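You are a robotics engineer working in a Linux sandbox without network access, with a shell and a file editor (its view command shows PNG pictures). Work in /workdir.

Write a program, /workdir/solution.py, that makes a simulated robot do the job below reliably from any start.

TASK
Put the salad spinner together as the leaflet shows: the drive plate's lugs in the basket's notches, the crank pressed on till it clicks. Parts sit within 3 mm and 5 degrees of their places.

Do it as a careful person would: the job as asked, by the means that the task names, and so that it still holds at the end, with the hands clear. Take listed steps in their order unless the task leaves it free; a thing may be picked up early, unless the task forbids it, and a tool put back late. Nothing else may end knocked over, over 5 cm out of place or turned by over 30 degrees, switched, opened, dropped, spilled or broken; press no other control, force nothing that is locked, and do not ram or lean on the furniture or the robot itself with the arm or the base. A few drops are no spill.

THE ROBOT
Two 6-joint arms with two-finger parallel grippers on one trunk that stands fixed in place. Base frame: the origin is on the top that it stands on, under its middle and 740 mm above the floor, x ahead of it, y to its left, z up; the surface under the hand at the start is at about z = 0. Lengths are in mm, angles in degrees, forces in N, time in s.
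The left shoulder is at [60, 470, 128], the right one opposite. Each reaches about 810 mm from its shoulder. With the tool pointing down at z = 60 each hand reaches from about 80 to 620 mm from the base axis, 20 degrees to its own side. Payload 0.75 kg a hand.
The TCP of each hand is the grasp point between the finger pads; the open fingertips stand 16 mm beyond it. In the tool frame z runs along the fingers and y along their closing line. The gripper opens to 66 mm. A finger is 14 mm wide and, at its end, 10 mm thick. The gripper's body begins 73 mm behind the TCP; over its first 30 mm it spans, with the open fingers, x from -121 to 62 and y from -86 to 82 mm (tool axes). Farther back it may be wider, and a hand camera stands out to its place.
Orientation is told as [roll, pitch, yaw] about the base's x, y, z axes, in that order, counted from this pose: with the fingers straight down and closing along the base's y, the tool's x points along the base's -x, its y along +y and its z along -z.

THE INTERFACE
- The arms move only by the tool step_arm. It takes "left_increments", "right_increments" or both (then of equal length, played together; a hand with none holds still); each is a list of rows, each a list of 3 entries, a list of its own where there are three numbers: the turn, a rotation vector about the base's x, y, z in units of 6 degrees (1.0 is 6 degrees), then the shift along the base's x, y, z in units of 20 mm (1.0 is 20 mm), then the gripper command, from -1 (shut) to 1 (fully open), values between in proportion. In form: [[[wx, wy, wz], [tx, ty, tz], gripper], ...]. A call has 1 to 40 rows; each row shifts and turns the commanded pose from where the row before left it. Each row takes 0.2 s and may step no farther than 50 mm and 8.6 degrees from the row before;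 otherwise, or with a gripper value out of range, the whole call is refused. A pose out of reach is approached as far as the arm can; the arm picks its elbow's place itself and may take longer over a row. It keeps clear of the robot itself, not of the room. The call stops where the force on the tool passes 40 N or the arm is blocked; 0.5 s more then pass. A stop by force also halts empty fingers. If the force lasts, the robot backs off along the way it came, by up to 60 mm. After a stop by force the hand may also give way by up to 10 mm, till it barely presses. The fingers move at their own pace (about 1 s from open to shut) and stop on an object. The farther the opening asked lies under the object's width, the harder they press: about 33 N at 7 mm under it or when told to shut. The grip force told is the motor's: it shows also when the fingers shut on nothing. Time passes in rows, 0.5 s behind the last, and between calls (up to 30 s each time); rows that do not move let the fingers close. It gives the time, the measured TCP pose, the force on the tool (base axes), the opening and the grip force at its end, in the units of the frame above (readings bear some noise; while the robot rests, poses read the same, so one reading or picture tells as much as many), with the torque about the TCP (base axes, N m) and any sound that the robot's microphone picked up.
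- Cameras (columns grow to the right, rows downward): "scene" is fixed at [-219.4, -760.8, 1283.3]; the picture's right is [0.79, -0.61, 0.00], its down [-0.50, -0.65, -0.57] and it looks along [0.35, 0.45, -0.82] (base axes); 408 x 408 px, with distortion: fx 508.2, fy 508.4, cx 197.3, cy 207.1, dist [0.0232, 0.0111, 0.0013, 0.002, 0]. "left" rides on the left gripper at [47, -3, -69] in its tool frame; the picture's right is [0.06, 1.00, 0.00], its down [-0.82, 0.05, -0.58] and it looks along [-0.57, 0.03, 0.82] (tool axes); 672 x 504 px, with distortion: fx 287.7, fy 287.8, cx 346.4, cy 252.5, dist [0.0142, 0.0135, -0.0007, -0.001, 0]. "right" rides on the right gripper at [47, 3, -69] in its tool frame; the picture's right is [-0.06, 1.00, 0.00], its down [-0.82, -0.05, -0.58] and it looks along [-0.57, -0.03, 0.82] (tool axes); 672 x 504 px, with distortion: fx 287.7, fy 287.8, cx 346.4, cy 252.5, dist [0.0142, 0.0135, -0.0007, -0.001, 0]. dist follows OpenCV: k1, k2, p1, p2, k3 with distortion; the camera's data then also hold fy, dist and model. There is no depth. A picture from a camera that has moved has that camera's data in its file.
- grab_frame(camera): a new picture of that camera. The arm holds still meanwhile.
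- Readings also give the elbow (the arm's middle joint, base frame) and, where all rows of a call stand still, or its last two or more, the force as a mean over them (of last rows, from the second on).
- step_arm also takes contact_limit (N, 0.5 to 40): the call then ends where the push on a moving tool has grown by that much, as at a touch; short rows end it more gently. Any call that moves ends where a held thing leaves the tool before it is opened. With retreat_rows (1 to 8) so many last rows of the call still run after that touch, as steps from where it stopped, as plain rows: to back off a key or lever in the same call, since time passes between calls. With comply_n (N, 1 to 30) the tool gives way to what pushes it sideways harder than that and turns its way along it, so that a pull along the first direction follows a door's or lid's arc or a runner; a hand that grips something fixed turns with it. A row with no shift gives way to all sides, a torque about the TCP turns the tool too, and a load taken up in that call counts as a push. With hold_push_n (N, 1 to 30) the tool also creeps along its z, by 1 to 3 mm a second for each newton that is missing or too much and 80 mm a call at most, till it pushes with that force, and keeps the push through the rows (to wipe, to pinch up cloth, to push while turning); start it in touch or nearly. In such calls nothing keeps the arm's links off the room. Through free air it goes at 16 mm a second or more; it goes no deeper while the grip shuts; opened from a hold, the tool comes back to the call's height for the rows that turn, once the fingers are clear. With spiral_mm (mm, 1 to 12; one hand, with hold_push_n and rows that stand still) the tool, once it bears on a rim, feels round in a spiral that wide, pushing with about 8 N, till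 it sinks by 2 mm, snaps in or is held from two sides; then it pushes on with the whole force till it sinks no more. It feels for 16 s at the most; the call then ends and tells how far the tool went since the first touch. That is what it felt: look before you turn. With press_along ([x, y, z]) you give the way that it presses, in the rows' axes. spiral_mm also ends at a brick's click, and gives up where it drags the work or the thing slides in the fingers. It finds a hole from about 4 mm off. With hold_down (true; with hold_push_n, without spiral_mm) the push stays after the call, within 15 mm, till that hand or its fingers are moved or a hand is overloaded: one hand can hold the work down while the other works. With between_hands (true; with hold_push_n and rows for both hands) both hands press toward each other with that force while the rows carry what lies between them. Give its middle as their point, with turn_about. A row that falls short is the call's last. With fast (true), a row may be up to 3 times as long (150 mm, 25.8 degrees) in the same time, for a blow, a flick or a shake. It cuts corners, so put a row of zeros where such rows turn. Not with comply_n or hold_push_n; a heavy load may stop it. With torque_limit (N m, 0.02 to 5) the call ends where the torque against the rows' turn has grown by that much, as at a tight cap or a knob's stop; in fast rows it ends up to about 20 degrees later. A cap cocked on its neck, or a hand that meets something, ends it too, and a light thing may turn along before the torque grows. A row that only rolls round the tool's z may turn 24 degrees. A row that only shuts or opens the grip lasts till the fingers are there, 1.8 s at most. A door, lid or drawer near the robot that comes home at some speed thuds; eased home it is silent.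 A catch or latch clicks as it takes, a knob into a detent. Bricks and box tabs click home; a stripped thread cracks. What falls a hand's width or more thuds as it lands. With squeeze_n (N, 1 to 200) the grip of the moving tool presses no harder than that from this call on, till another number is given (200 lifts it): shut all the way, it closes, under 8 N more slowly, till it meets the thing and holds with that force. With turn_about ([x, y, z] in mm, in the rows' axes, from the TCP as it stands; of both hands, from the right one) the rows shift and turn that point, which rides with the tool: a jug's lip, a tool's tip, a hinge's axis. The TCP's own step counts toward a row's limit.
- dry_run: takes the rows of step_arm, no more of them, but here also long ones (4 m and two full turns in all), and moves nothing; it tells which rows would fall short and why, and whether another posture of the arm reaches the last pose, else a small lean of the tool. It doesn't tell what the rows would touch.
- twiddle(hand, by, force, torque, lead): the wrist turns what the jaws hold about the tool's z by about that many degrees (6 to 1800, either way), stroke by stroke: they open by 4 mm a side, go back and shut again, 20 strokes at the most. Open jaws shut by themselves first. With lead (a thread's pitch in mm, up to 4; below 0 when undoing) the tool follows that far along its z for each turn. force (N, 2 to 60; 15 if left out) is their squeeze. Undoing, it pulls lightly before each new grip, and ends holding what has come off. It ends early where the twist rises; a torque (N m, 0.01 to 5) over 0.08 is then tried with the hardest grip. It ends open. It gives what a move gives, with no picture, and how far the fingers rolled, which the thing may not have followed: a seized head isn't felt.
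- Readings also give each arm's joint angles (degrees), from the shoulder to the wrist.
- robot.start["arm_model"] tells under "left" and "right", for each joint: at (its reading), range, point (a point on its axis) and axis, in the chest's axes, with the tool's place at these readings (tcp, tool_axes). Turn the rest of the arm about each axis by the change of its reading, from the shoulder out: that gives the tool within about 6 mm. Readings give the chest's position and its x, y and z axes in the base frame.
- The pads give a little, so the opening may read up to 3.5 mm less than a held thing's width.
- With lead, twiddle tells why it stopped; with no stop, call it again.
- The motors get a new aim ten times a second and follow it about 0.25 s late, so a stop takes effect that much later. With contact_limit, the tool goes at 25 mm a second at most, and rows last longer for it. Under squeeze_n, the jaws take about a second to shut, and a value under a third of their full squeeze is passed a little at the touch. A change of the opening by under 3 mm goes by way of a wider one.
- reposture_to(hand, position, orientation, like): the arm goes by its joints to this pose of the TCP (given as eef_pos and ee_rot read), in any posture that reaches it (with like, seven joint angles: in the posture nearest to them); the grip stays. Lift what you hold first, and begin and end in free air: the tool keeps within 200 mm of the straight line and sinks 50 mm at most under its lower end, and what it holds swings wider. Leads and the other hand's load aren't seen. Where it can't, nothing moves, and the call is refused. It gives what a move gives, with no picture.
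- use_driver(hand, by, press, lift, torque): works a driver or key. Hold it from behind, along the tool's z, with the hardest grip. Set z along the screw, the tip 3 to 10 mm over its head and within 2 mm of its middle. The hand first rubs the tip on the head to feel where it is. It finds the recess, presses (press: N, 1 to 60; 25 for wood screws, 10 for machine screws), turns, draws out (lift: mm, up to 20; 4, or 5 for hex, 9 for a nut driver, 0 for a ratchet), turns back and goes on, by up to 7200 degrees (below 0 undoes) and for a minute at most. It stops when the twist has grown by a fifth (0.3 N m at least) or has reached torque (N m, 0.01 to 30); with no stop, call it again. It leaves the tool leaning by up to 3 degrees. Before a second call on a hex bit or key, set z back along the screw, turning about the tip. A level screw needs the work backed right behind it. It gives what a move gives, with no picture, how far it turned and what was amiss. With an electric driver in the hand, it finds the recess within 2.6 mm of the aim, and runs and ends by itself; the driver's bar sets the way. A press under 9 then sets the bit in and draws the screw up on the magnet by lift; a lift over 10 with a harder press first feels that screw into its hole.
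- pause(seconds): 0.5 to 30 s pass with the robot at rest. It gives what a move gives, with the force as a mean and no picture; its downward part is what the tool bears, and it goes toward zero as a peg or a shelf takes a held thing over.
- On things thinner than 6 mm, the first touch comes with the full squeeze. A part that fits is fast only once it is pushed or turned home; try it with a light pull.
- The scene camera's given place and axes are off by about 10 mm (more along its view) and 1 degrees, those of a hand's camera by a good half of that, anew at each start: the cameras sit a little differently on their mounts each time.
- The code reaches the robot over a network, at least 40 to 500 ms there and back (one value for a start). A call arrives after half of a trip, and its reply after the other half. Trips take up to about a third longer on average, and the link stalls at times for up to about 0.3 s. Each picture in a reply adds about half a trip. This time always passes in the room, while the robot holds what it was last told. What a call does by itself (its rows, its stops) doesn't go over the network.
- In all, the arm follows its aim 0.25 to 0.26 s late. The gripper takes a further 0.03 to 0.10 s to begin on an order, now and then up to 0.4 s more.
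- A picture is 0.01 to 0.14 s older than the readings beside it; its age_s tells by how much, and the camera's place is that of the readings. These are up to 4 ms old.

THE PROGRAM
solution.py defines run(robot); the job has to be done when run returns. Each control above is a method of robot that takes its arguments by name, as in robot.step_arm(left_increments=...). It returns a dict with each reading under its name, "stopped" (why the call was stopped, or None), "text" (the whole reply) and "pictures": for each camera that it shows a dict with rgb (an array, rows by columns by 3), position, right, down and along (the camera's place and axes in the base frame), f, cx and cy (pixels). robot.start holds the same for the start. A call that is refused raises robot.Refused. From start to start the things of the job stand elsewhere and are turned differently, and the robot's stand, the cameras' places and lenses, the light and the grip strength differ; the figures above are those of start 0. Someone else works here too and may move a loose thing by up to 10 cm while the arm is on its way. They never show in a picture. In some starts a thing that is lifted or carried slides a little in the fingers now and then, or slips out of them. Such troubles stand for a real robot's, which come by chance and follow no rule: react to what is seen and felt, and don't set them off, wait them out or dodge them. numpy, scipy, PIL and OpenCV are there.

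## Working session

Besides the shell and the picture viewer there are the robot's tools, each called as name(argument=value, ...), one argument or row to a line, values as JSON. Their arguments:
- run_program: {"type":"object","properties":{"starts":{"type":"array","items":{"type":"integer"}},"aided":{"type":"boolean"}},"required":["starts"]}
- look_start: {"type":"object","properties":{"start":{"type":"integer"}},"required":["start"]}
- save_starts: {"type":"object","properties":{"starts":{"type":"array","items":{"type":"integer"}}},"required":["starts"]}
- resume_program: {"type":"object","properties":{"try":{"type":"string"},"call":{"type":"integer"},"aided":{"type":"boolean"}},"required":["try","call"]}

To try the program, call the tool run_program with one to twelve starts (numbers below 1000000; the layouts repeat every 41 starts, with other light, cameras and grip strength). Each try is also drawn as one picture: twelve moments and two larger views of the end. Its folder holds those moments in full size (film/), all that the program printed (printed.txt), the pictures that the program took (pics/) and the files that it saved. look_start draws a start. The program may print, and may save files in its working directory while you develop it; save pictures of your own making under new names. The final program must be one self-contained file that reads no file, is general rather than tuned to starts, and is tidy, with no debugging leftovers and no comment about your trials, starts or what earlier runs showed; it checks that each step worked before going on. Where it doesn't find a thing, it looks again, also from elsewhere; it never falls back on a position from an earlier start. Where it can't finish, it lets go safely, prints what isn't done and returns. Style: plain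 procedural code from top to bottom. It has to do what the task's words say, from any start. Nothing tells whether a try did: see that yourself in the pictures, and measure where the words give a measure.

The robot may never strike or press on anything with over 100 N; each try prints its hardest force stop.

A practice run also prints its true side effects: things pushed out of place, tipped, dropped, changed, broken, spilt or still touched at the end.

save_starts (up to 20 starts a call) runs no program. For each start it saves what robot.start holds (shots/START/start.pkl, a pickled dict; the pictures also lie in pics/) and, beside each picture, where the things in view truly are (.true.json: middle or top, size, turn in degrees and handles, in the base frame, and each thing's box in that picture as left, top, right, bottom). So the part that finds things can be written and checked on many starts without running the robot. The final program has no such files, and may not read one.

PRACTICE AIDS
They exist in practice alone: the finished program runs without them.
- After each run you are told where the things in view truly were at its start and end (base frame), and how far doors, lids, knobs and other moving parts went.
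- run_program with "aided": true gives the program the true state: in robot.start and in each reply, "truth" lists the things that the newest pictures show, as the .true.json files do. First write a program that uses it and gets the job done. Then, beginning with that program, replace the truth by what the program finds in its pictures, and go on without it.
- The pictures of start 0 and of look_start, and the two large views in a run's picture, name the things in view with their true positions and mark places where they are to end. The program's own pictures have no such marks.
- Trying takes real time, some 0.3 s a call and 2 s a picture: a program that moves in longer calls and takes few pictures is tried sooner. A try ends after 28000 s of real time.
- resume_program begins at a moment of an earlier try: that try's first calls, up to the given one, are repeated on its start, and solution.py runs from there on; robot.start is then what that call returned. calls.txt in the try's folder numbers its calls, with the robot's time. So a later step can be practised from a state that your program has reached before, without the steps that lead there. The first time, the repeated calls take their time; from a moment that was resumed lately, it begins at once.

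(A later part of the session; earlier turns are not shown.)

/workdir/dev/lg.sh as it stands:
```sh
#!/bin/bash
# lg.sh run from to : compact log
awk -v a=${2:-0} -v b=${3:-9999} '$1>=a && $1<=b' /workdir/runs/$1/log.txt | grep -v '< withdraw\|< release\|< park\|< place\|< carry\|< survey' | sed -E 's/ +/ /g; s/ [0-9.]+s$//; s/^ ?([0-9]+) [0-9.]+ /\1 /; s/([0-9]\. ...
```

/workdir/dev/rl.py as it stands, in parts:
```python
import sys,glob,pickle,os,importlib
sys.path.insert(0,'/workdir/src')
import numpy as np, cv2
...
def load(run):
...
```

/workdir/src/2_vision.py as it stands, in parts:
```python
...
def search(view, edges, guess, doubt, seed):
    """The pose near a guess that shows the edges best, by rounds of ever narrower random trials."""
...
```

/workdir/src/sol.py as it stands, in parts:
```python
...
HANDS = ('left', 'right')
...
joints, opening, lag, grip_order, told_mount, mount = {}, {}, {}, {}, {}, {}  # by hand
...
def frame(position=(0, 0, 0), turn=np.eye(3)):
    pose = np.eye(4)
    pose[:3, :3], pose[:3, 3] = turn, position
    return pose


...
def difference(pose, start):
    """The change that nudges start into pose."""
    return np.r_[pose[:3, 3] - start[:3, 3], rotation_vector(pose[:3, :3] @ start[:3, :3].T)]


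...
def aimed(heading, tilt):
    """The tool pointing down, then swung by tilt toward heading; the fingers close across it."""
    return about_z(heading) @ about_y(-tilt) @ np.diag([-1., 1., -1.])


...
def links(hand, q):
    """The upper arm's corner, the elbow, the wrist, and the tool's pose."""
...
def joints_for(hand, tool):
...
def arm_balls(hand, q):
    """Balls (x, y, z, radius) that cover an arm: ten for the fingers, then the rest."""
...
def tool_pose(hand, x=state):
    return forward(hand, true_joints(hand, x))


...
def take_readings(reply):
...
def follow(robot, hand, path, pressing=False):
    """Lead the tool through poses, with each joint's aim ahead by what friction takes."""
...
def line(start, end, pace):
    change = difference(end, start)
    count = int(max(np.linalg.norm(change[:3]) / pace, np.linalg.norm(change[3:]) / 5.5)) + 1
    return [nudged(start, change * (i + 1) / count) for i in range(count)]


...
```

View /tmp/a.png

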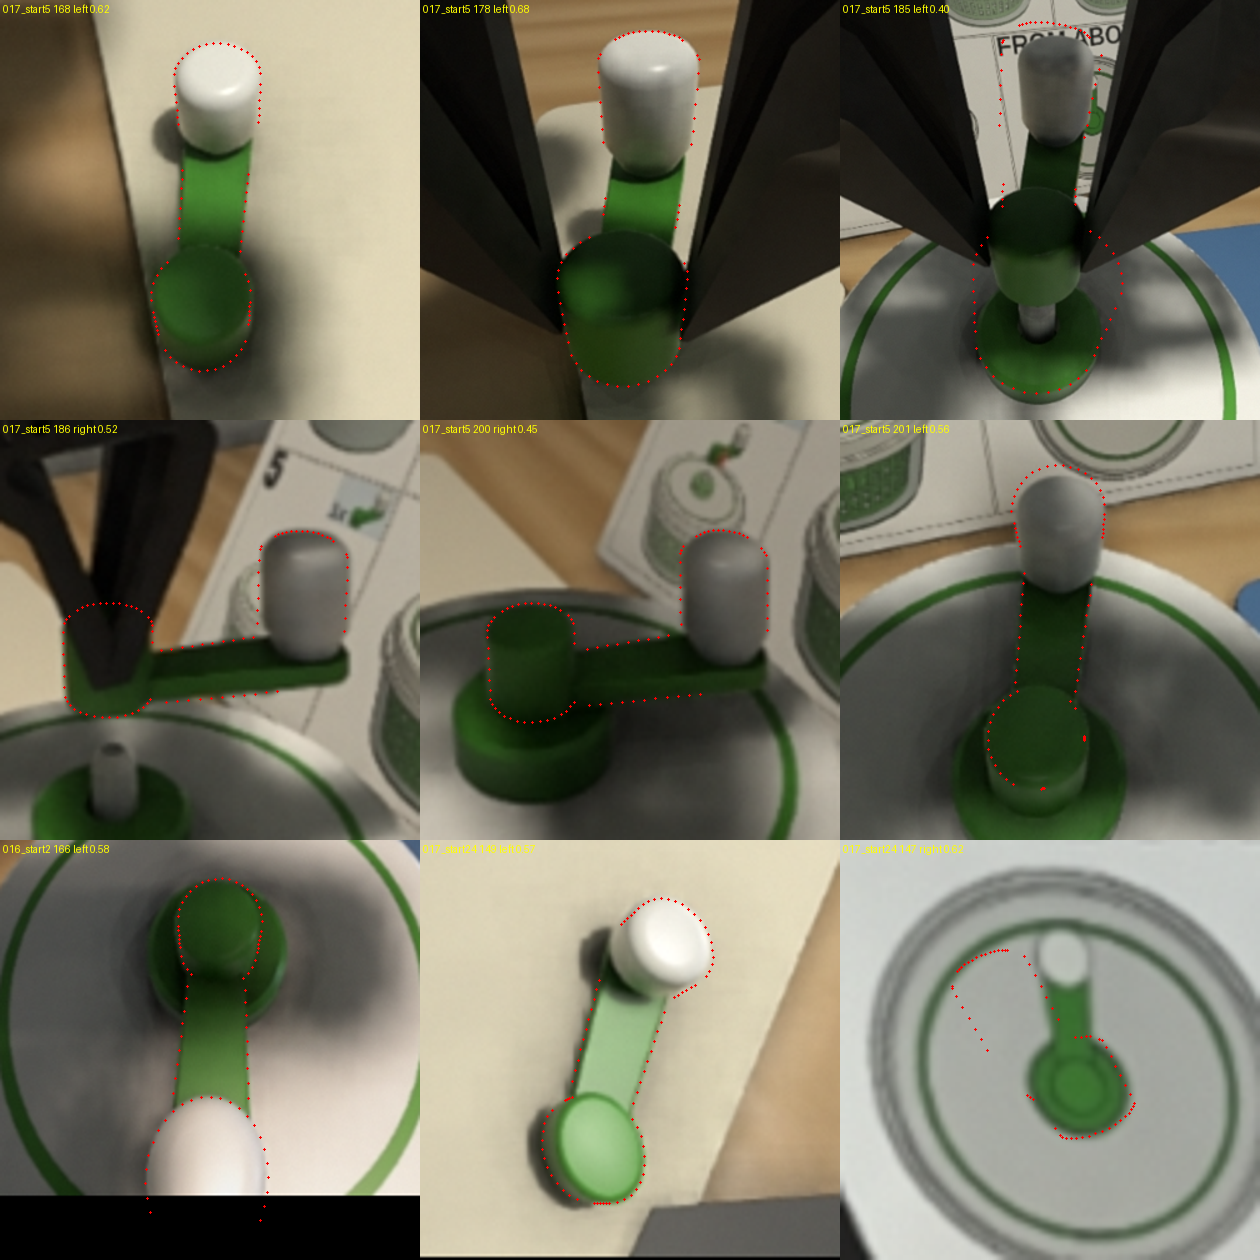

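```bash
cd /workdir && grep -n 'STOPPED\|HEARD\|reach\|plan_carry {' runs/017_start*/log.txt | grep -v 'start24.*reach' | sed -E 's/ +/ /g; s/runs.017_//; s/log.txt:[0-9]+://' | cut -c1-210 | grep -v "start5/.*plan_carry\|start24/.*plan_carry" | awk '!(/plan_carry/ && /cost.: 0/)' 
```

```text
start0/149 211.3 < plan_carry {'cost': 4.3, 'hand': 'left', 'tilt': 14.0, 'side': 0.0, 'heading': 317.9, 'last_heading': 305.3} cpu 0.3
start0/180 255.2 . left 5 [287. -38.4 150.5] F [ 4.9 -13.5 15.5] gap 22.6 HEARD snap 
start1/ 32 71.9 . left 8 [242.4 227.7 195.7] F [ 1.9 -3.2 4.2] gap 0.2 STOPPED stopped in row 8 (left hand): the held thing left the tool; the commanded pose is now the measured one 
start1/163 233.5 < plan_carry {'cost': 1.8, 'hand': 'left', 'tilt': -2.0, 'side': 0.0, 'heading': -39.1, 'last_heading': 316.1} cpu 0.3
start1/173 248.2 . left 5 [213.2 451.5 39.9] F [ 0.7 -1.6 6.1] gap 44.2 ['left hand out of reach, approached as far as the arm can']
start1/174 248.9 . left 3 [213.1 451.6 39.7] F [ 0.1 -1.5 6.6] gap 44.2 ['left hand out of reach, approached as far as the arm can']
start1/175 249.7 . left 3 [212.9 451.7 39.5] F [-0.5 -0.8 5.9] gap 44.2 ['left hand out of reach, approached as far as the arm can']
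start1/176 250.5 . left 3 [212.8 451.7 39.4] F [-1.2 -1.9 6. ] gap 44.2 ['left hand out of reach, approached as far as the arm can']
start1/178 251.6 . left 4 [212.3 451.9 39.2] F [-1. 0.4 5.1] gap 44.2 ['left hand out of reach, approached as far as the arm can']
start1/179 252.4 . left 4 [212.2 451.9 39.1] F [ 0.5 -0.8 5.4] gap 44.2 ['left hand out of reach, approached as far as the arm can']
start1/180 253.2 . left 4 [212.1 451.9 39. ] F [-0.5 -0.8 4.9] gap 44.2 ['left hand out of reach, approached as far as the arm can']
start1/181 253.9 . left 4 [212. 451.9 38.9] F [-1.6 -0.1 4.9] gap 44.2 ['left hand out of reach, approached as far as the arm can']
start1/225 296.7 . left 5 [275. 15.6 154.5] F [ 6.6 -14.5 9.4] gap 23.2 HEARD snap 
start1/228 300.4 . left 8 [278.9 13.5 205.5] F [-3. 5.5 -0.7] gap 44.3 ['left hand out of reach, approached as far as the arm can']
start16/175 293.2 . left 19 [299.8 288.6 51.9] F [ 7.4 -6.4 -2. ] gap 0.0 STOPPED stopped in row 12 (left hand): the held thing left the tool; the commanded pose is now the measured one 
start16/236 390.6 . left 6 [291.8 5.8 146.4] F [ 3.3 -9.7 15.5] gap 23.2 HEARD snap 
start21/100 144.4 < plan_carry {'cost': 8.2, 'hand': 'left', 'tilt': 38.0, 'side': 0.0, 'heading': 283.9, 'last_heading': 289.2} cpu 0.3
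start21/148 207.7 < plan_carry {'cost': 1.1, 'hand': 'left', 'tilt': 14.0, 'side': 0.0, 'heading': 387.7, 'last_heading': 349.9} cpu 0.3
start21/164 235.9 . left 9 [373.5 395. 186.7] F [ 2.6 -1.6 3.7] gap 0.0 STOPPED stopped in row 9 (left hand): the held thing left the tool; the commanded pose is now the measured one 
start21/188 304.9 < plan_carry {'cost': 7.8, 'hand': 'left', 'tilt': 14.0, 'side': 0.0, 'heading': 409.8, 'last_heading': 349.9} cpu 0.5
start21/194 320.5 . left 12 [435.1 326.9 32.3] F [-17.2 2.7 7.7] gap 66.1 ['left hand out of reach, approached as far as the arm can']
start21/195 321.4 . left 4 [435.2 326.9 32.3] F [-7.5 0.6 8.7] gap 66.1 ['left hand out of reach, approached as far as the arm can']
start21/196 322.3 . left 4 [435.4 326.4 32.1] F [-18.8 3.3 9.8] gap 66.1 ['left hand out of reach, approached as far as the arm can']
start21/197 323.3 . left 4 [435.5 326.4 32.1] F [ 3.8 -0.9 12.2] gap 66.1 ['left hand out of reach, approached as far as the arm can']
start21/200 326.2 . left 6 [427.7 326.7 35.8] F [-12.2 2.2 0.4] gap 44.0 STOPPED stopped in row 4 (left hand): the force on the tool passed its limit at 40 N (the readings are from after the stop); the commande
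start21/202 327.8 . left 9 [429.8 326.2 37. ] F [-18.1 2.3 1.8] gap 44.0 ['left hand out of reach, approached as far as the arm can']
start21/203 328.9 < plan_carry {'cost': 37.4, 'hand': 'left', 'tilt': 46.0, 'side': 0.0, 'heading': 376.3, 'last_heading': 289.9} cpu 0.4
start21/233 372.3 . left 6 [283.7 228. 147.8] F [ 0.1 2.7 10.7] gap 22.8 HEARD snap 
start24/ 99 165.8 . right 5 [ 282.8 -386.8 79. ] F [ 0.5 1.5 -0.7] gap 0.1 STOPPED stopped in row 5 (right hand): the held thing left the tool; the commanded pose is now the measured one 
start3/180 268.0 . left 5 [279.3 12.1 145.7] F [-0.3 -1.5 8.8] gap 23.0 HEARD snap 
start5/195 335.1 . left 5 [296.5 106.6 146.3] F [ 1.7 -4.7 17.3] gap 22.8 HEARD snap 
start9/179 267.6 . left 4 [332.1 36.5 143.7] F [ 6.6 -10.5 12.7] gap 23.3 HEARD snap 
```

View /workdir/runs/017_start21/film.png

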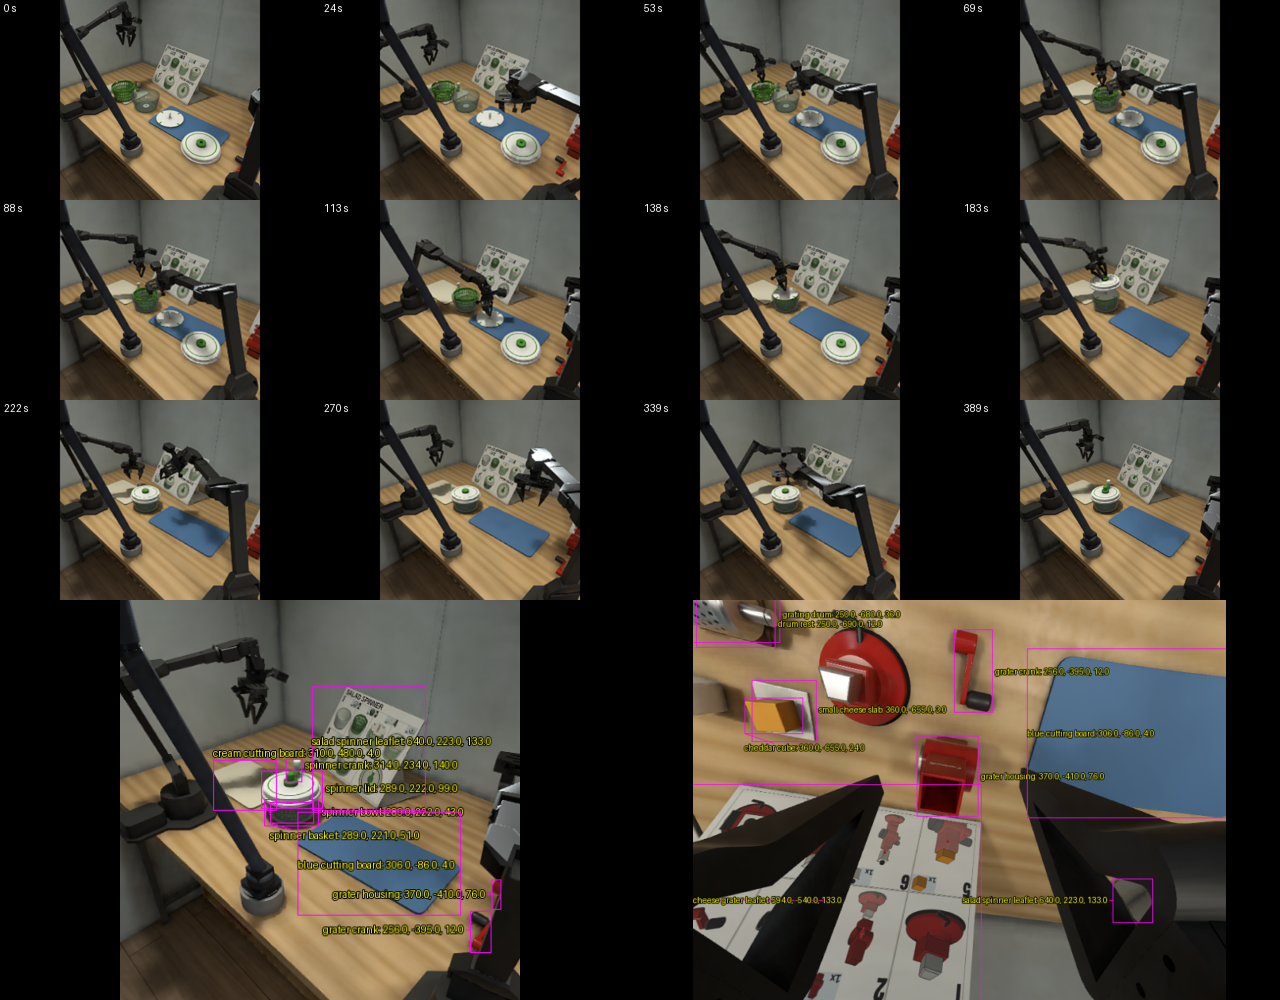

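```bash
cd /workdir && dev/lg.sh 017_start21 160 216 | cut -c1-170; echo; dev/lg.sh 017_start16 170 205 | grep -v '^[0-9]* \. ' | cut -c1-170
```

```text
160 SEE left crank track 0.73/76 miss [ 0.3 0.5 -0.9 0.3 0.3 0.1] chi 1 (363.5 397.2 7.6 y43.0 t0.6) TRUE(371 400 8 y-47 t0)
161 . left 1 [370.5 394.7 37.7] F [-3.3 1.5 1.2] gap 22.4 
162 . left 5 [372.3 395.2 62.5] F [ 1.4 -0.3 -8.8] gap 22.4 
163 SEE left crank track 0.73/48 miss [ 0.2 0.7 -0.5 0.3 0.4 -0.2] chi 0 (365.1 397.7 32.0 y43.2 t0.3) TRUE(372 400 32 y-47 t0)
163 < pick True cpu 0.7
163 place crank
163 carry crank 349.9 155.1
164 . left 9 [373.5 395. 186.7] F [ 2.6 -1.6 3.7] gap 0.0 STOPPED stopped in row 9 (left hand): the held thing left the tool; the commanded pose is now the measured one 
164 withdraw left 66
165 . left 1 [373.6 395.1 186.8] F [ 3.4 -1. 2.7] gap 66.1 
166 . left 8 [357.7 387. 272.1] F [ 1.6 0.1 -6.1] gap 66.1 
167 . left 1 [357.7 386.9 272.5] F [ 1.9 -0.4 -6. ] gap 66.1 
167 locate crank
168 . left 32 [287.1 305.1 279.2] F [ 6.9 -4.2 2.4] gap 66.1 
169 not left crank detect 0.38/70 TRUE(411 326 6 y27 t85)
170 . left 31 [259.8 201.2 237.7] F [-3.8 7.5 -3.8] gap 66.1 
171 not left crank detect 0.33/78 TRUE(411 326 6 y27 t85)
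172 . right 25 [ 269.8 -213.2 246.2] F [6.7 9.5 2.9] gap 66.0 
173 not right crank detect 0.49/23 TRUE(411 326 6 y27 t85)
174 . left 27 [267.8 448.2 239.6] F [ 9.4 -2.1 4.7] gap 66.1 
175 not left crank detect 0.56/89 TRUE(411 326 6 y27 t85)
176 . right 21 [ 279.3 -439.3 240.2] F [9.8 2.5 3.6] gap 66.0 
178 . left 21 [272.7 19.6 232.1] F [-1.8 4.8 -1.2] gap 66.1 
179 not left crank detect 0.18/88 TRUE(411 326 6 y27 t85)
179 park left
180 . left 18 [297.5 403.4 277.3] F [ 7.9 -3.9 5.4] gap 66.1 
181 . right 22 [260. -17.7 182.7] F [ -3.4 -14.7 -3.5] gap 66.0 
182 not right crank detect 0.61/26 TRUE(411 326 6 y27 t85)
183 . left 15 [217. 192. 237.5] F [-4.2 8.5 -3.9] gap 66.1 
184 not left crank detect 0.28/86 TRUE(411 326 6 y27 t85)
185 . right 11 [ 229. -196.9 235.8] F [ 6.1 10.5 3.3] gap 66.0 
187 . left 14 [217.3 422. 240.3] F [ 8.4 -1.7 3.4] gap 66.1 
188 SEE left crank detect 0.74/91 (390.0 315.9 1.6 y94.8 t28.8) TRUE(411 326 6 y27 t85)
188 < locate True cpu 8.4
188 plan_carry crank True
188 < plan_carry {'cost': 7.8, 'hand': 'left', 'tilt': 14.0, 'side': 0.0, 'heading': 409.8, 'last_heading': 349.9} cpu 0.5
188 watch right crank
189 . right 22 [306.2 75.7 260.1] F [ -8.6 -15.4 -5.5] gap 66.0 
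190 SEE right lid track 0.93/273 miss [ 0.4 1.5 0. -0.1 0.1 -0.3] chi 2 (282.8 219.4 76.6 y4.9 t0.2) TRUE(290 222 78 y65 t0)
190 < watch True cpu 0.4
190 pick crank
191 . left 1 [216.5 422.2 239.9] F [ 6. -1.7 1.2] gap 66.1 
192 . left 22 [433.8 325.6 112.2] F [ 1.6 -1.4 6.6] gap 66.1 
193 SEE left crank track 0.70/92 miss [-9.6 3.7 7.4 3.7 55.1 4.4] chi 498 (380.5 319.5 9.0 y109.2 t80.2) TRUE(411 326 6 y27 t85)
194 . left 12 [435.1 326.9 32.3] F [-17.2 2.7 7.7] gap 66.1 ['left hand out of reach, approached as far as the arm can']
195 . left 4 [435.2 326.9 32.3] F [-7.5 0.6 8.7] gap 66.1 ['left hand out of reach, approached as far as the arm can']
196 . left 4 [435.4 326.4 32.1] F [-18.8 3.3 9.8] gap 66.1 ['left hand out of reach, approached as far as the arm can']
197 . left 4 [435.5 326.4 32.1] F [ 3.8 -0.9 12.2] gap 66.1 ['left hand out of reach, approached as far as the arm can']
198 SEE left crank track 0.79/79 miss [ 1.7 -1.9 7.5 -5.5 3.2 0.9] chi 10 (381.6 317.9 15.6 y106.3 t83.1) TRUE(411 326 6 y27 t85)
199 . left 1 [435.5 326.4 32.1] F [ 5. -0.9 12.7] gap 44.0 
200 . left 6 [427.7 326.7 35.8] F [-12.2 2.2 0.4] gap 44.0 STOPPED stopped in row 4 (left hand): the force on the tool passed its limit at 40 N (the readings are from aft
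200 withdraw left 44.0
201 . left 1 [427.8 326.7 35.8] F [-12. 2.5 0.9] gap 44.0 
202 . left 9 [429.8 326.2 37. ] F [-18.1 2.3 1.8] gap 44.0 ['left hand out of reach, approached as far as the arm can']
203 . left 1 [431.5 325.9 37.7] F [-6.3 2.3 0.6] gap 66.0 
203 < pick False cpu 0.5
203 plan_carry crank True
203 < plan_carry {'cost': 37.4, 'hand': 'left', 'tilt': 46.0, 'side': 0.0, 'heading': 376.3, 'last_heading': 289.9} cpu 0.4
203 watch right crank
204 . right 23 [217.9 124.2 252.2] F [ -1.5 -19.6 -7.6] gap 66.0 
205 SEE right lid track 0.93/257 miss [ 2.6 -0.2 -0.1 -0.1 -0.1 0. ] chi 3 (283.2 219.5 76.7 y4.9 t0.2) TRUE(290 222 78 y65 t0)
205 < watch True cpu 0.3
205 pick crank
206 . left 1 [431.6 325.9 36.8] F [-5.1 0.2 1.5] gap 66.0 
207 . left 13 [465.5 340. 94.1] F [19.8 -4.3 0.1] gap 66.0 
208 SEE left crank track 0.81/94 miss [-0.4 0.1 0.1 -0.2 -0.7 -0.3] chi 1 (381.4 317.9 15.4 y106.0 t82.9) TRUE(411 326 6 y27 t85)
209 . left 6 [425.1 330.1 50.8] F [16.3 -3.9 -3.1] gap 66.0 
210 . left 3 [429. 331.4 52.7] F [-14.2 3.5 0.3] gap 66.0 
211 . left 3 [428.2 330. 46.9] F [-12.1 3.1 0.3] gap 66.0 
212 SEE left crank track 0.84/68 miss [ 0.2 0.1 0.5 -0. 1. -0.6] chi 1 (381.4 317.9 15.5 y105.9 t83.1) TRUE(411 326 6 y27 t85)
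213 . left 1 [428.2 329.9 47.3] F [-13.8 3.1 0.7] gap 43.9 
214 . left 6 [409. 326.8 19.3] F [15.4 -2.7 -2.5] gap 43.9 
215 . left 3 [411.1 326.5 23.8] F [ 0.4 -0.5 -6.5] gap 43.9 
216 SEE left crank track 0.79/60 miss [ 0.2 -0.1 1. 0. 1.3 -0.7] chi 2 (381.5 317.9 15.7 y105.9 t83.3) TRUE(411 326 6 y27 t85)

171 SEE left crank track 0.71/72 miss [-0. -0.2 0.7 -0.1 -0.2 -0.2] chi 1 (303.4 432.6 7.8 y155.7 t12.2) TRUE(300 437 -1 y65 t13)
174 SEE left crank track 0.78/52 miss [ 0.3 0.5 -0.1 -0.9 0.6 1.7] chi 0 (304.1 433.3 30.9 y157.5 t13.0) TRUE(300 438 22 y67 t13)
174 < pick True cpu 0.6
174 place crank
174 carry crank 334.8 155.6
175 withdraw left 66
178 locate crank
180 not left crank detect 0.52/50 TRUE(300 375 8 y60 t0)
182 not left crank detect 0.48/78 TRUE(300 375 8 y60 t0)
184 not right crank detect 0.56/38 TRUE(300 375 8 y60 t0)
186 SEE left crank detect 0.69/85 (304.7 374.1 3.7 y149.7 t2.7) TRUE(300 375 8 y60 t0)
186 < locate True cpu 4.4
186 plan_carry crank True
186 < plan_carry {'cost': 0.1, 'hand': 'left', 'tilt': 14.0, 'side': 0.0, 'heading': 329.7, 'last_heading': 334.8} cpu 0.3
186 watch right crank
188 SEE right lid track 0.94/272 miss [ 0.8 2.1 -0.3 -0. 0. -0.1] chi 3 (290.5 3.0 77.2 y-10.2 t0.2) TRUE(288 5 78 y-101 t0)
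188 < watch True cpu 0.3
188 pick crank
191 SEE left crank track 0.82/84 miss [-1.4 0.3 4. -1.1 1.8 0.7] chi 2 (303.5 374.5 6.9 y150.1 t1.2) TRUE(300 375 8 y60 t0)
194 SEE left crank track 0.83/72 miss [-0.1 -0.2 0.6 -0.9 0.5 0.2] chi 1 (303.4 374.3 7.3 y150.2 t0.8) TRUE(300 375 8 y60 t0)
199 SEE left crank track 0.82/65 miss [ 0.1 -0.3 0.2 -0.5 0.3 0. ] chi 1 (303.4 374.2 7.5 y150.2 t0.7) TRUE(300 375 8 y60 t0)
202 SEE left crank track 0.79/49 miss [ 0.1 0.8 -0.2 -0. 0.1 1. ] chi 0 (304.0 375.9 33.3 y151.6 t0.8) TRUE(301 377 34 y62 t0)
202 < pick True cpu 0.5
202 place crank
202 carry crank 334.8 155.7
204 SEE left crank track 0.72/49 miss [-0.1 -0. 0. -0.3 0.2 0.2] chi 0 (298.0 220.2 156.1 y153.2 t0.5) TRUE(296 222 157 y63 t1)
205 SEE right lid track 0.94/271 miss [ 0.5 1.1 -1.2 -0. 0.1 0.1] chi 1 (290.6 3.1 77.2 y-10.1 t0.2) TRUE(288 5 78 y-101 t0)
205 align crank 334.8 35.0 3
```

```bash
cd /workdir && cat src/sol.py > solution.py && cat >> solution.py <<'EOF'

import pickle
def run(robot):
    take_readings(robot.start)
    for hand in HANDS:
        lag[hand], grip_order[hand] = np.zeros(6), 1.
    rng=np.random.default_rng(0); out=[]
    hand='left'
    follow(robot,hand,line(tool_pose(hand),frame([290,400,200],aimed(-15,0)),30))
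    here=tool_pose(hand)
    for i in range(900):
        r=rng.uniform(70,230); b=rng.uniform(-85,40); z=rng.uniform(15,140)
        tool=frame([60+r*np.cos(np.radians(b)),470+r*np.sin(np.radians(b)),z],aimed(b+rng.uniform(-110,110),rng.uniform(-45,40)))
        d=difference(tool,here)
        try:
            rep=robot.dry_run(left_increments=[[(d[3:]/6).tolist(),(d[:3]/20).tolist(),1.]])
            out.append((tool,rep['text']))
        except robot.Refused as e:
            out.append((tool,'REF '+str(e)))
        if i==0: print(rep)
    pickle.dump(out,open('dry.pkl','wb'))
EOF
```

```text
(no output)
```

run_program(
  starts=[24],
  aided=true,
)

```text
start 24: the program ran to its end; ended at 102 s after 901 calls; force stops 0; side effects: none; picture: runs/018_start24/film.png
truly, at the start (base frame, mm): spinner bowl middle [235.0, 63.0, 43.0], turned -85.0 degrees; spinner basket middle [153.0, 260.0, 51.0], turned -88.0 degrees; drive plate middle [268.0, -139.0, 31.0], turned -103.0 degrees; spinner lid middle [283.0, -383.0, 29.0], turned 72.0 degrees; spinner crank middle [189.0, 402.0, 27.0], turned -168.0 degrees; salad spinner leaflet middle [528.0, 77.0, 133.0], turned -85.0 degrees; blue cutting board middle [273.0, -249.0, 4.0], turned -93.0 degrees; cream cutting board middle [261.0, 331.0, 4.0], turned -88.0 degrees
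truly, at the end (base frame, mm): spinner bowl middle [235.0, 63.0, 43.0], turned -85.0 degrees; spinner basket middle [153.0, 260.0, 51.0], turned -88.0 degrees; drive plate middle [268.0, -139.0, 31.0], turned -103.0 degrees; spinner lid middle [283.0, -383.0, 29.0], turned 72.0 degrees; spinner crank middle [189.0, 402.0, 27.0], turned -168.0 degrees; cream cutting board middle [261.0, 331.0, 4.0], turned -88.0 degrees; salad spinner leaflet middle [528.0, 77.0, 133.0], turned -85.0 degrees; blue cutting board middle [273.0, -249.0, 4.0], turned -93.0 degrees
{'stopped': None, 'text': "left hand would fall short: row 1 (row 1: the arm would meet the robot's body; short by 20.0 mm and 12.0 degrees; no clear posture reaches the last pose from here; it does with the tool turned by [12.0, 5.0, -7.0] degrees about the base axes)", 'left hand would fall short': "row 1 (row 1: the arm would meet the robot's body; short by 20.0 mm and 12.0 degrees; no clear posture reaches the last pose from here; it does with the tool turned by [12.0, 5.0, -7.0] degrees about the base axes)", 'truth': [{'name': 'spinner bowl', 'centre': [235.0, 63.0, 43.0], 'size': [172.0, 172.0, 85.0], 'yaw': -85.0, 'tilt': 0, 'foot_top_z': [0.0, 85.0]}, {'name': 'spinner basket', 'centre': [153.0, 260.0, 51.0], 'size': [152.0, 152.0, 88.0], 'yaw': -88.0, 'tilt': 7, 'foot_top_z': [-2.0, 105.0]}, {'name': 'drive plate', 'centre': [268.0, -139.0, 31.0], 'size': [153.0, 153.0, 46.0], 'yaw': -103.0, 'tilt': 0, 'foot_top_z': [8.0, 54.0]}, {'name': 'spinner lid', 'centre': [283.0, -383.0, 29.0], 'size': [182.0, 182.0, 42.0], 'yaw': 72.0, 'tilt': 0, 'foot_top_z': [8.0, 50.0]}, {'name': 'spinner crank', 'centre': [189.0, 402.0, 27.0], 'size': [24.0, 79.0, 38.0], 'yaw': -168.0, 'tilt': 0, 'foot_top_z': [8.0, 46.0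]}, {'name': 'cream cutting board', 'centre': [261.0, 331.0, 4.0], 'size': [306.0, 206.0, 8.0], 'yaw': -88.0, 'tilt': 0, 'foot_top_z': [0.0, 8.0]}, {'name': 'salad spinner leaflet', 'centre': [528.0, 77.0, 133.0], 'size': [420.0, 193.0, 265.0], 'yaw': -85.0, 'tilt': 0, 'foot_top_z': [0.0, 265.0]}, {'name': 'blue cutting board', 'centre': [273.0, -249.0, 4.0], 'size': [386.0, 206.0, 8.0], 'yaw': -93.0, 'tilt': 0, 'foot_top_z': [0.0, 8.0]}], 'pictures': {}}
```

```bash
cd /workdir && cat > dev/dry.py <<'EOF'
import sys,pickle,re,collections
sys.path.insert(0,'/workdir/src')
import numpy as np, sol as S
np.set_printoptions(precision=1,suppress=True,linewidth=190)
D=pickle.load(open('runs/018_start24/dry.pkl','rb'))
c=collections.Counter(re.sub(r'[-\d.]+','#',t)[:110] for _,t in D)
for k,v in c.most_common(12): print(v,k)
S.opening['left']=66
rows=[]
for T,t in D:
    q=S.joints_for('left',T); body="robot's body" in t; ok='fall short' not in t
    m=re.search(r'short by ([\d.]+) mm and ([\d.]+)',t)
    rows.append((T,q,ok,body,float(m[1]) if m else 0,float(m[2]) if m else 0))
Q=np.array([r[1] for r in rows if r[2]]); print('ok range',Q.min(0),Q.max(0))
import matplotlib; matplotlib.use('Agg'); import matplotlib.pyplot as plt
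fig,ax=plt.subplots(2,3,figsize=(15,9))
for T,q,ok,body,a,b in rows:
    col='g' if ok else 'r' if body else 'b'
    if col=='b': continue
    _,_,w,_=S.links('left',q)
    def rz(p): return np.hypot(p[0]-60,p[1]-470),p[2]
    ax[0,0].plot(*rz(T[:3,3]),col+'.'); ax[0,1].plot(*rz(w),col+'.'); ax[0,2].plot(*rz(T[:3,3]-90*T[:3,2]),col+'.')
    ax[1,0].plot(*(T[:3,3]-90*T[:3,2])[:2],col+'.'); ax[1,1].plot(q[1],q[2],col+'.')
    ax[1,2].plot(rz(T[:3,3]-90*T[:3,2])[0],q[5],col+'.')
plt.tight_layout(); plt.savefig('/tmp/a.png',dpi=80)
EOF
python3 dev/dry.py
```

```text
504 every row is in reach
392 left hand would fall short: row # (row #: the arm would meet the robot's body; short by # mm and # degrees; no
2 left hand would fall short: row # (row #: the arm can't take that pose from this posture; short by # mm and # 
2 left hand would fall short: row # (row #: the arm would meet the robot's body; short by # mm and # degrees; an
ok range [-128.8  -76.7  114.6  -58.9   20.2 -147.4] [ 72.   14.6 167.   46.6 103.  150.4]Traceback (most recent call last):
  File "/workdir/dev/dry.py", line 15, in <module>
    import matplotlib; matplotlib.use('Agg'); import matplotlib.pyplot as plt
    ^^^^^^^^^^^^^^^^^
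ModuleNotFoundError: No module named 'matplotlib'
```

View /tmp/a.png

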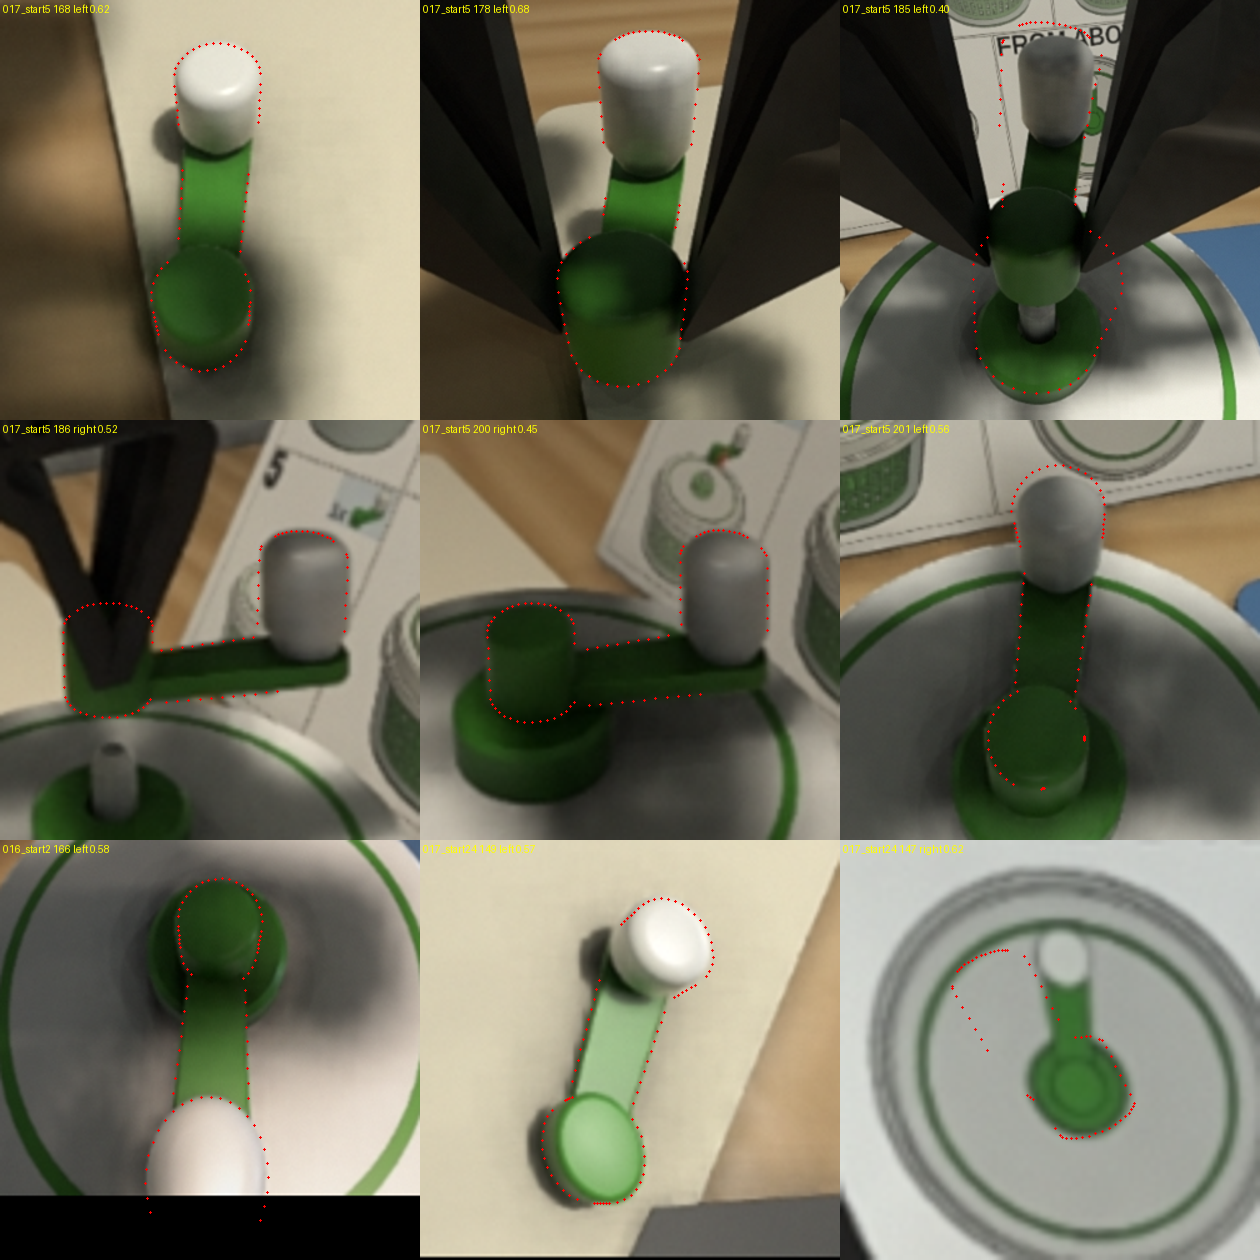

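```bash
cd /workdir && cat > dev/dry.py <<'EOF'
import sys,pickle,re,collections
sys.path.insert(0,'/workdir/src')
import numpy as np, sol as S, cv2
from scipy.optimize import differential_evolution as de
np.set_printoptions(precision=1,suppress=True,linewidth=190)
D=[d for d in pickle.load(open('runs/018_start24/dry.pkl','rb')) if "can't take" not in d[1]]
S.opening['left']=66
ok=np.array(['fall short' not in t for _,t in D])
B=np.array([S.arm_balls('left',S.joints_for('left',T))[:17] for T,_ in D])
def room(p,kind):
    x,y,z,r=np.moveaxis(B,-1,0)
    if kind=='cyl2':
        rho=np.hypot(x-60,y-470)
        def cyl(R,H):
            a,b=rho-R,z-H
            return np.hypot(np.maximum(a,0),np.maximum(b,0))+np.minimum(np.maximum(a,b),0)
        d=np.minimum(cyl(p[0],p[1]),cyl(p[2],p[3]))
    else:
        def box(hx,hy,H):
            q=np.stack([abs(x-60)-hx,abs(y-470)-hy,z-H],-1)
            return np.linalg.norm(np.maximum(q,0),axis=-1)+np.minimum(q.max(-1),0)
        d=np.minimum(box(*p[:3]),box(*p[3:]))
    return (d-r).min(1)
for kind,bounds in (('cyl2',[(40,160),(0,150),(0,120),(50,400)]),('box',[(30,160),(30,160),(0,150),(0,120),(0,120),(50,400)])):
    f=lambda p:np.logaddexp(0,np.where(ok,-1,1)*room(p,kind)/3).mean()
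    r=de(f,bounds,seed=0,maxiter=60,popsize=12); d=room(r.x,kind)
    print(kind,r.x,r.fun,'wrong',((d>0)!=ok).sum(),'fail room max',np.sort(d[~ok])[-8:],'ok room min',np.sort(d[ok])[:8])
EOF
python3 dev/dry.py
```

```text
cyl2 [109.2  83.5  60.5 118.5] 0.13257973469098452 wrong 49 fail room max [ 5.4  7.1  7.4  7.9 10.6 10.7 12.8 22.2] ok room min [-13.  -10.1  -7.2  -6.1  -5.4  -4.8  -4.7  -4.4]
box [100.6  66.6  86.6  43.3  93.6 111.8] 0.1778667918840596 wrong 58 fail room max [ 8.4  8.5  8.9  9.6 12.  12.  12.1 15.3] ok room min [-19.  -14.3 -12.6 -11.2 -10.7 -10.6  -9.7  -8.4]
```

```bash
cd /workdir && cat > dev/moved.py <<'EOF'
import sys,glob,pickle,numpy as np
for d in sorted(sum([glob.glob(f'/workdir/runs/{a}*') for a in sys.argv[1:]],[])):
    calls=pickle.load(open(d+'/calls.pkl','rb'))[0]; last={}; gap={}; tcp={}
    for i,(k,kw,rep) in enumerate(calls):
        for h in('left','right'):
            if h+'_finger_gap' in rep: gap[h]=rep[h+'_finger_gap']; tcp[h]=np.array(rep[h+'_eef_pos'])
        held=min(gap.values())<44
        for t in rep.get('truth') or []:
            c=np.array(t['centre']); n=t['name']
            if n in last and np.linalg.norm(c-last[n][1])>4 and not (held or last[n][2]):
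                print(d[-14:],n,'calls',last[n][0],i,last[n][1],c,'tilt',t['tilt'],{h:int(np.linalg.norm(tcp[h]-last[n][1])) for h in tcp})
            last[n]=(i,c,held)
        if held:
            for n in last:
                if 'spinner' in n and 'leaflet' not in n and 'bowl' not in n or 'plate' in n: last[n]=(last[n][0],last[n][1],True)
EOF
python3 dev/moved.py 016 017
```

```text
ns/017_start16 spinner basket calls 17 18 [331. 224.  52.] [314. 317.  52.] tilt 0 {'left': 106, 'right': 370}
ns/017_start21 salad spinner leaflet calls 193 194 [609. 233. 133.] [639. 223. 133.] tilt 0 {'left': 221, 'right': 363}
uns/017_start3 spinner basket calls 17 18 [276. 216.  52.] [281. 246.  52.] tilt 0 {'left': 106, 'right': 345}
uns/017_start9 spinner crank calls 136 137 [401. 374.  27.] [354. 407.  27.] tilt 0 {'left': 47, 'right': 561}
```

```bash
cd /workdir && cat > dev/sum.py <<'EOF'
import sys,glob,re,numpy as np,collections
Q=collections.defaultdict(list)
for d in sorted(sum([glob.glob(f'/workdir/runs/{a}*') for a in sys.argv[1:]],[])):
    for l in open(d+'/log.txt'):
        m=re.search(r'(SEE|not) (\w+) (\w+) track ([\d.]+)/(\d+)',l)
        if m and int(m[5])>40: Q[m[3]].append(float(m[4]))
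for k,v in Q.items(): print(k,len(v),np.round(np.percentile(v,[1,5,10,25,50,90]),2))
EOF
python3 dev/sum.py 016 017; grep -h 'is_seated [a-z]* (' runs/017*/log.txt | sed -E 's/ +/ /g; s/below.*//' | cut -d' ' -f4- | sort | cut -c1-150
```

```text
bowl 78 [0.53 0.55 0.59 0.67 0.73 0.87]
basket 185 [0.07 0.65 0.7  0.76 0.81 0.88]
plate 159 [0.69 0.71 0.75 0.82 0.86 0.9 ]
lid 218 [0.27 0.71 0.76 0.85 0.9  0.93]
crank 188 [0.16 0.39 0.45 0.56 0.65 0.78]
crank (272.8 22.5 117.8 y-45.2 t1.0) seat (272.1 22.3 118.7 y1.1 t0.0) TRUE(273 21 121 y-135 t0) 
crank (277.2 6.0 119.3 y135.1 t1.2) seat (277.9 5.2 120.2 y2.2 t0.0) TRUE(279 8 121 y46 t0) 
crank (282.7 219.3 120.1 y25.1 t1.7) seat (283.1 219.1 119.8 y4.9 t0.0) TRUE(289 222 121 y-64 t0) 
crank (289.4 -39.0 119.7 y-39.2 t0.5) seat (289.2 -38.1 120.4 y5.4 t0.0) TRUE(289 -39 121 y-130 t0) 
crank (290.6 3.6 120.9 y156.5 t0.8) seat (290.8 3.4 120.4 y-10.2 t0.0) TRUE(288 5 121 y67 t0) 
crank (303.5 108.4 108.2 y-15.9 t19.9) seat (292.0 110.4 120.1 y-12.9 t0.0) TRUE(297 112 121 y-105 t0) 
crank (329.2 36.4 121.6 y-55.4 t2.1) seat (329.8 38.2 120.3 y3.6 t0.0) TRUE(331 40 121 y-146 t0) 
is_seated basket (237.4 63.9 6.8 y89.2 t0.1) seat (237.5 64.5 7.0 y0.0 t0.0) TRUE(235 63 7 y-91 t0) 
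is_seated basket (272.6 23.2 6.7 y3.2 t0.4) seat (272.5 23.7 7.0 y0.0 t0.0) TRUE(274 22 7 y3 t0) 
is_seated basket (276.2 4.7 6.8 y-71.5 t0.2) seat (276.5 4.6 7.0 y0.0 t0.0) TRUE(279 7 7 y-71 t0) 
is_seated basket (282.7 219.3 7.2 y94.1 t0.1) seat (283.0 220.1 6.9 y-0.0 t0.0) TRUE(290 222 7 y-86 t0) 
is_seated basket (285.9 -39.5 7.0 y123.0 t0.2) seat (286.7 -38.7 7.0 y-0.0 t0.0) TRUE(287 -40 7 y-57 t0) 
is_seated basket (288.6 3.2 7.2 y19.8 t0.2) seat (288.9 4.4 7.0 y0.0 t0.0) TRUE(287 5 7 y20 t0) 
is_seated basket (292.9 110.3 7.1 y0.8 t0.2) seat (292.7 109.7 6.9 y0.0 t0.0) TRUE(298 111 7 y-179 t0) 
is_seated basket (330.4 38.6 7.0 y109.2 t0.2) seat (330.6 38.6 7.0 y0.0 t0.0) TRUE(332 40 7 y-71 t0) 
is_seated plate (238.4 64.3 90.4 y-0.8 t0.3) seat (237.9 64.0 89.7 y89.4 t0.0) TRUE(236 64 90 y-91 t0) 
is_seated plate (277.0 4.0 90.3 y19.0 t0.2) seat (276.0 4.4 89.7 y-71.6 t0.0) TRUE(280 6 90 y19 t0) 
is_seated plate (287.9 -39.4 90.2 y33.6 t0.3) seat (286.5 -39.6 89.8 y122.9 t0.0) TRUE(288 -39 90 y-57 t0) 
is_seated plate (328.9 38.0 90.2 y19.3 t0.2) seat (330.1 38.6 89.8 y109.3 t0.0) TRUE(331 39 90 y-71 t0) 
lid (240.4 63.8 76.6 y14.3 t0.2) seat (239.4 64.2 77.3 y-0.8 t0.0) TRUE(237 64 78 y80 t0) 
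lid (272.8 22.0 76.5 y1.1 t0.1) seat (273.3 22.3 77.5 y3.3 t0.0) TRUE(273 23 78 y-13 t0) 
lid (277.9 4.5 76.9 y2.1 t0.3) seat (277.6 3.9 77.8 y19.1 t0.0) TRUE(280 8 78 y127 t0) 
lid (282.2 218.2 76.3 y4.9 t0.4) seat (282.8 219.4 77.2 y4.2 t0.0) TRUE(290 222 78 y65 t0) 
lid (289.0 -38.9 76.9 y5.3 t0.1) seat (288.5 -39.1 77.6 y33.5 t0.0) TRUE(289 -38 78 y-42 t0) 
lid (290.4 2.3 77.1 y-10.2 t0.1) seat (291.0 3.4 77.8 y20.0 t0.0) TRUE(288 5 78 y-101 t0) 
lid (291.9 110.0 76.5 y-12.9 t0.2) seat (293.2 111.2 77.4 y1.4 t0.0) TRUE(297 111 78 y145 t0) 
lid (329.5 37.7 76.9 y3.6 t0.2) seat (329.2 38.2 77.6 y19.4 t0.0) TRUE(331 39 78 y-174 t0) 
plate (272.6 22.2 89.9 y3.2 t0.1) seat (273.5 22.9 89.5 y3.2 t0.0) TRUE(273 22 90 y-87 t0) 
plate (282.8 219.7 89.6 y4.2 t0.4) seat (282.5 219.6 90.0 y94.2 t0.0) TRUE(290 221 90 y-86 t0) 
plate (290.1 2.9 90.6 y20.0 t0.2) seat (288.7 3.4 90.3 y19.9 t0.0) TRUE(289 5 90 y-70 t0) 
plate (293.5 110.5 90.2 y1.6 t0.4) seat (292.8 110.5 90.1 y1.0 t0.0) TRUE(299 111 90 y2 t0) 
```

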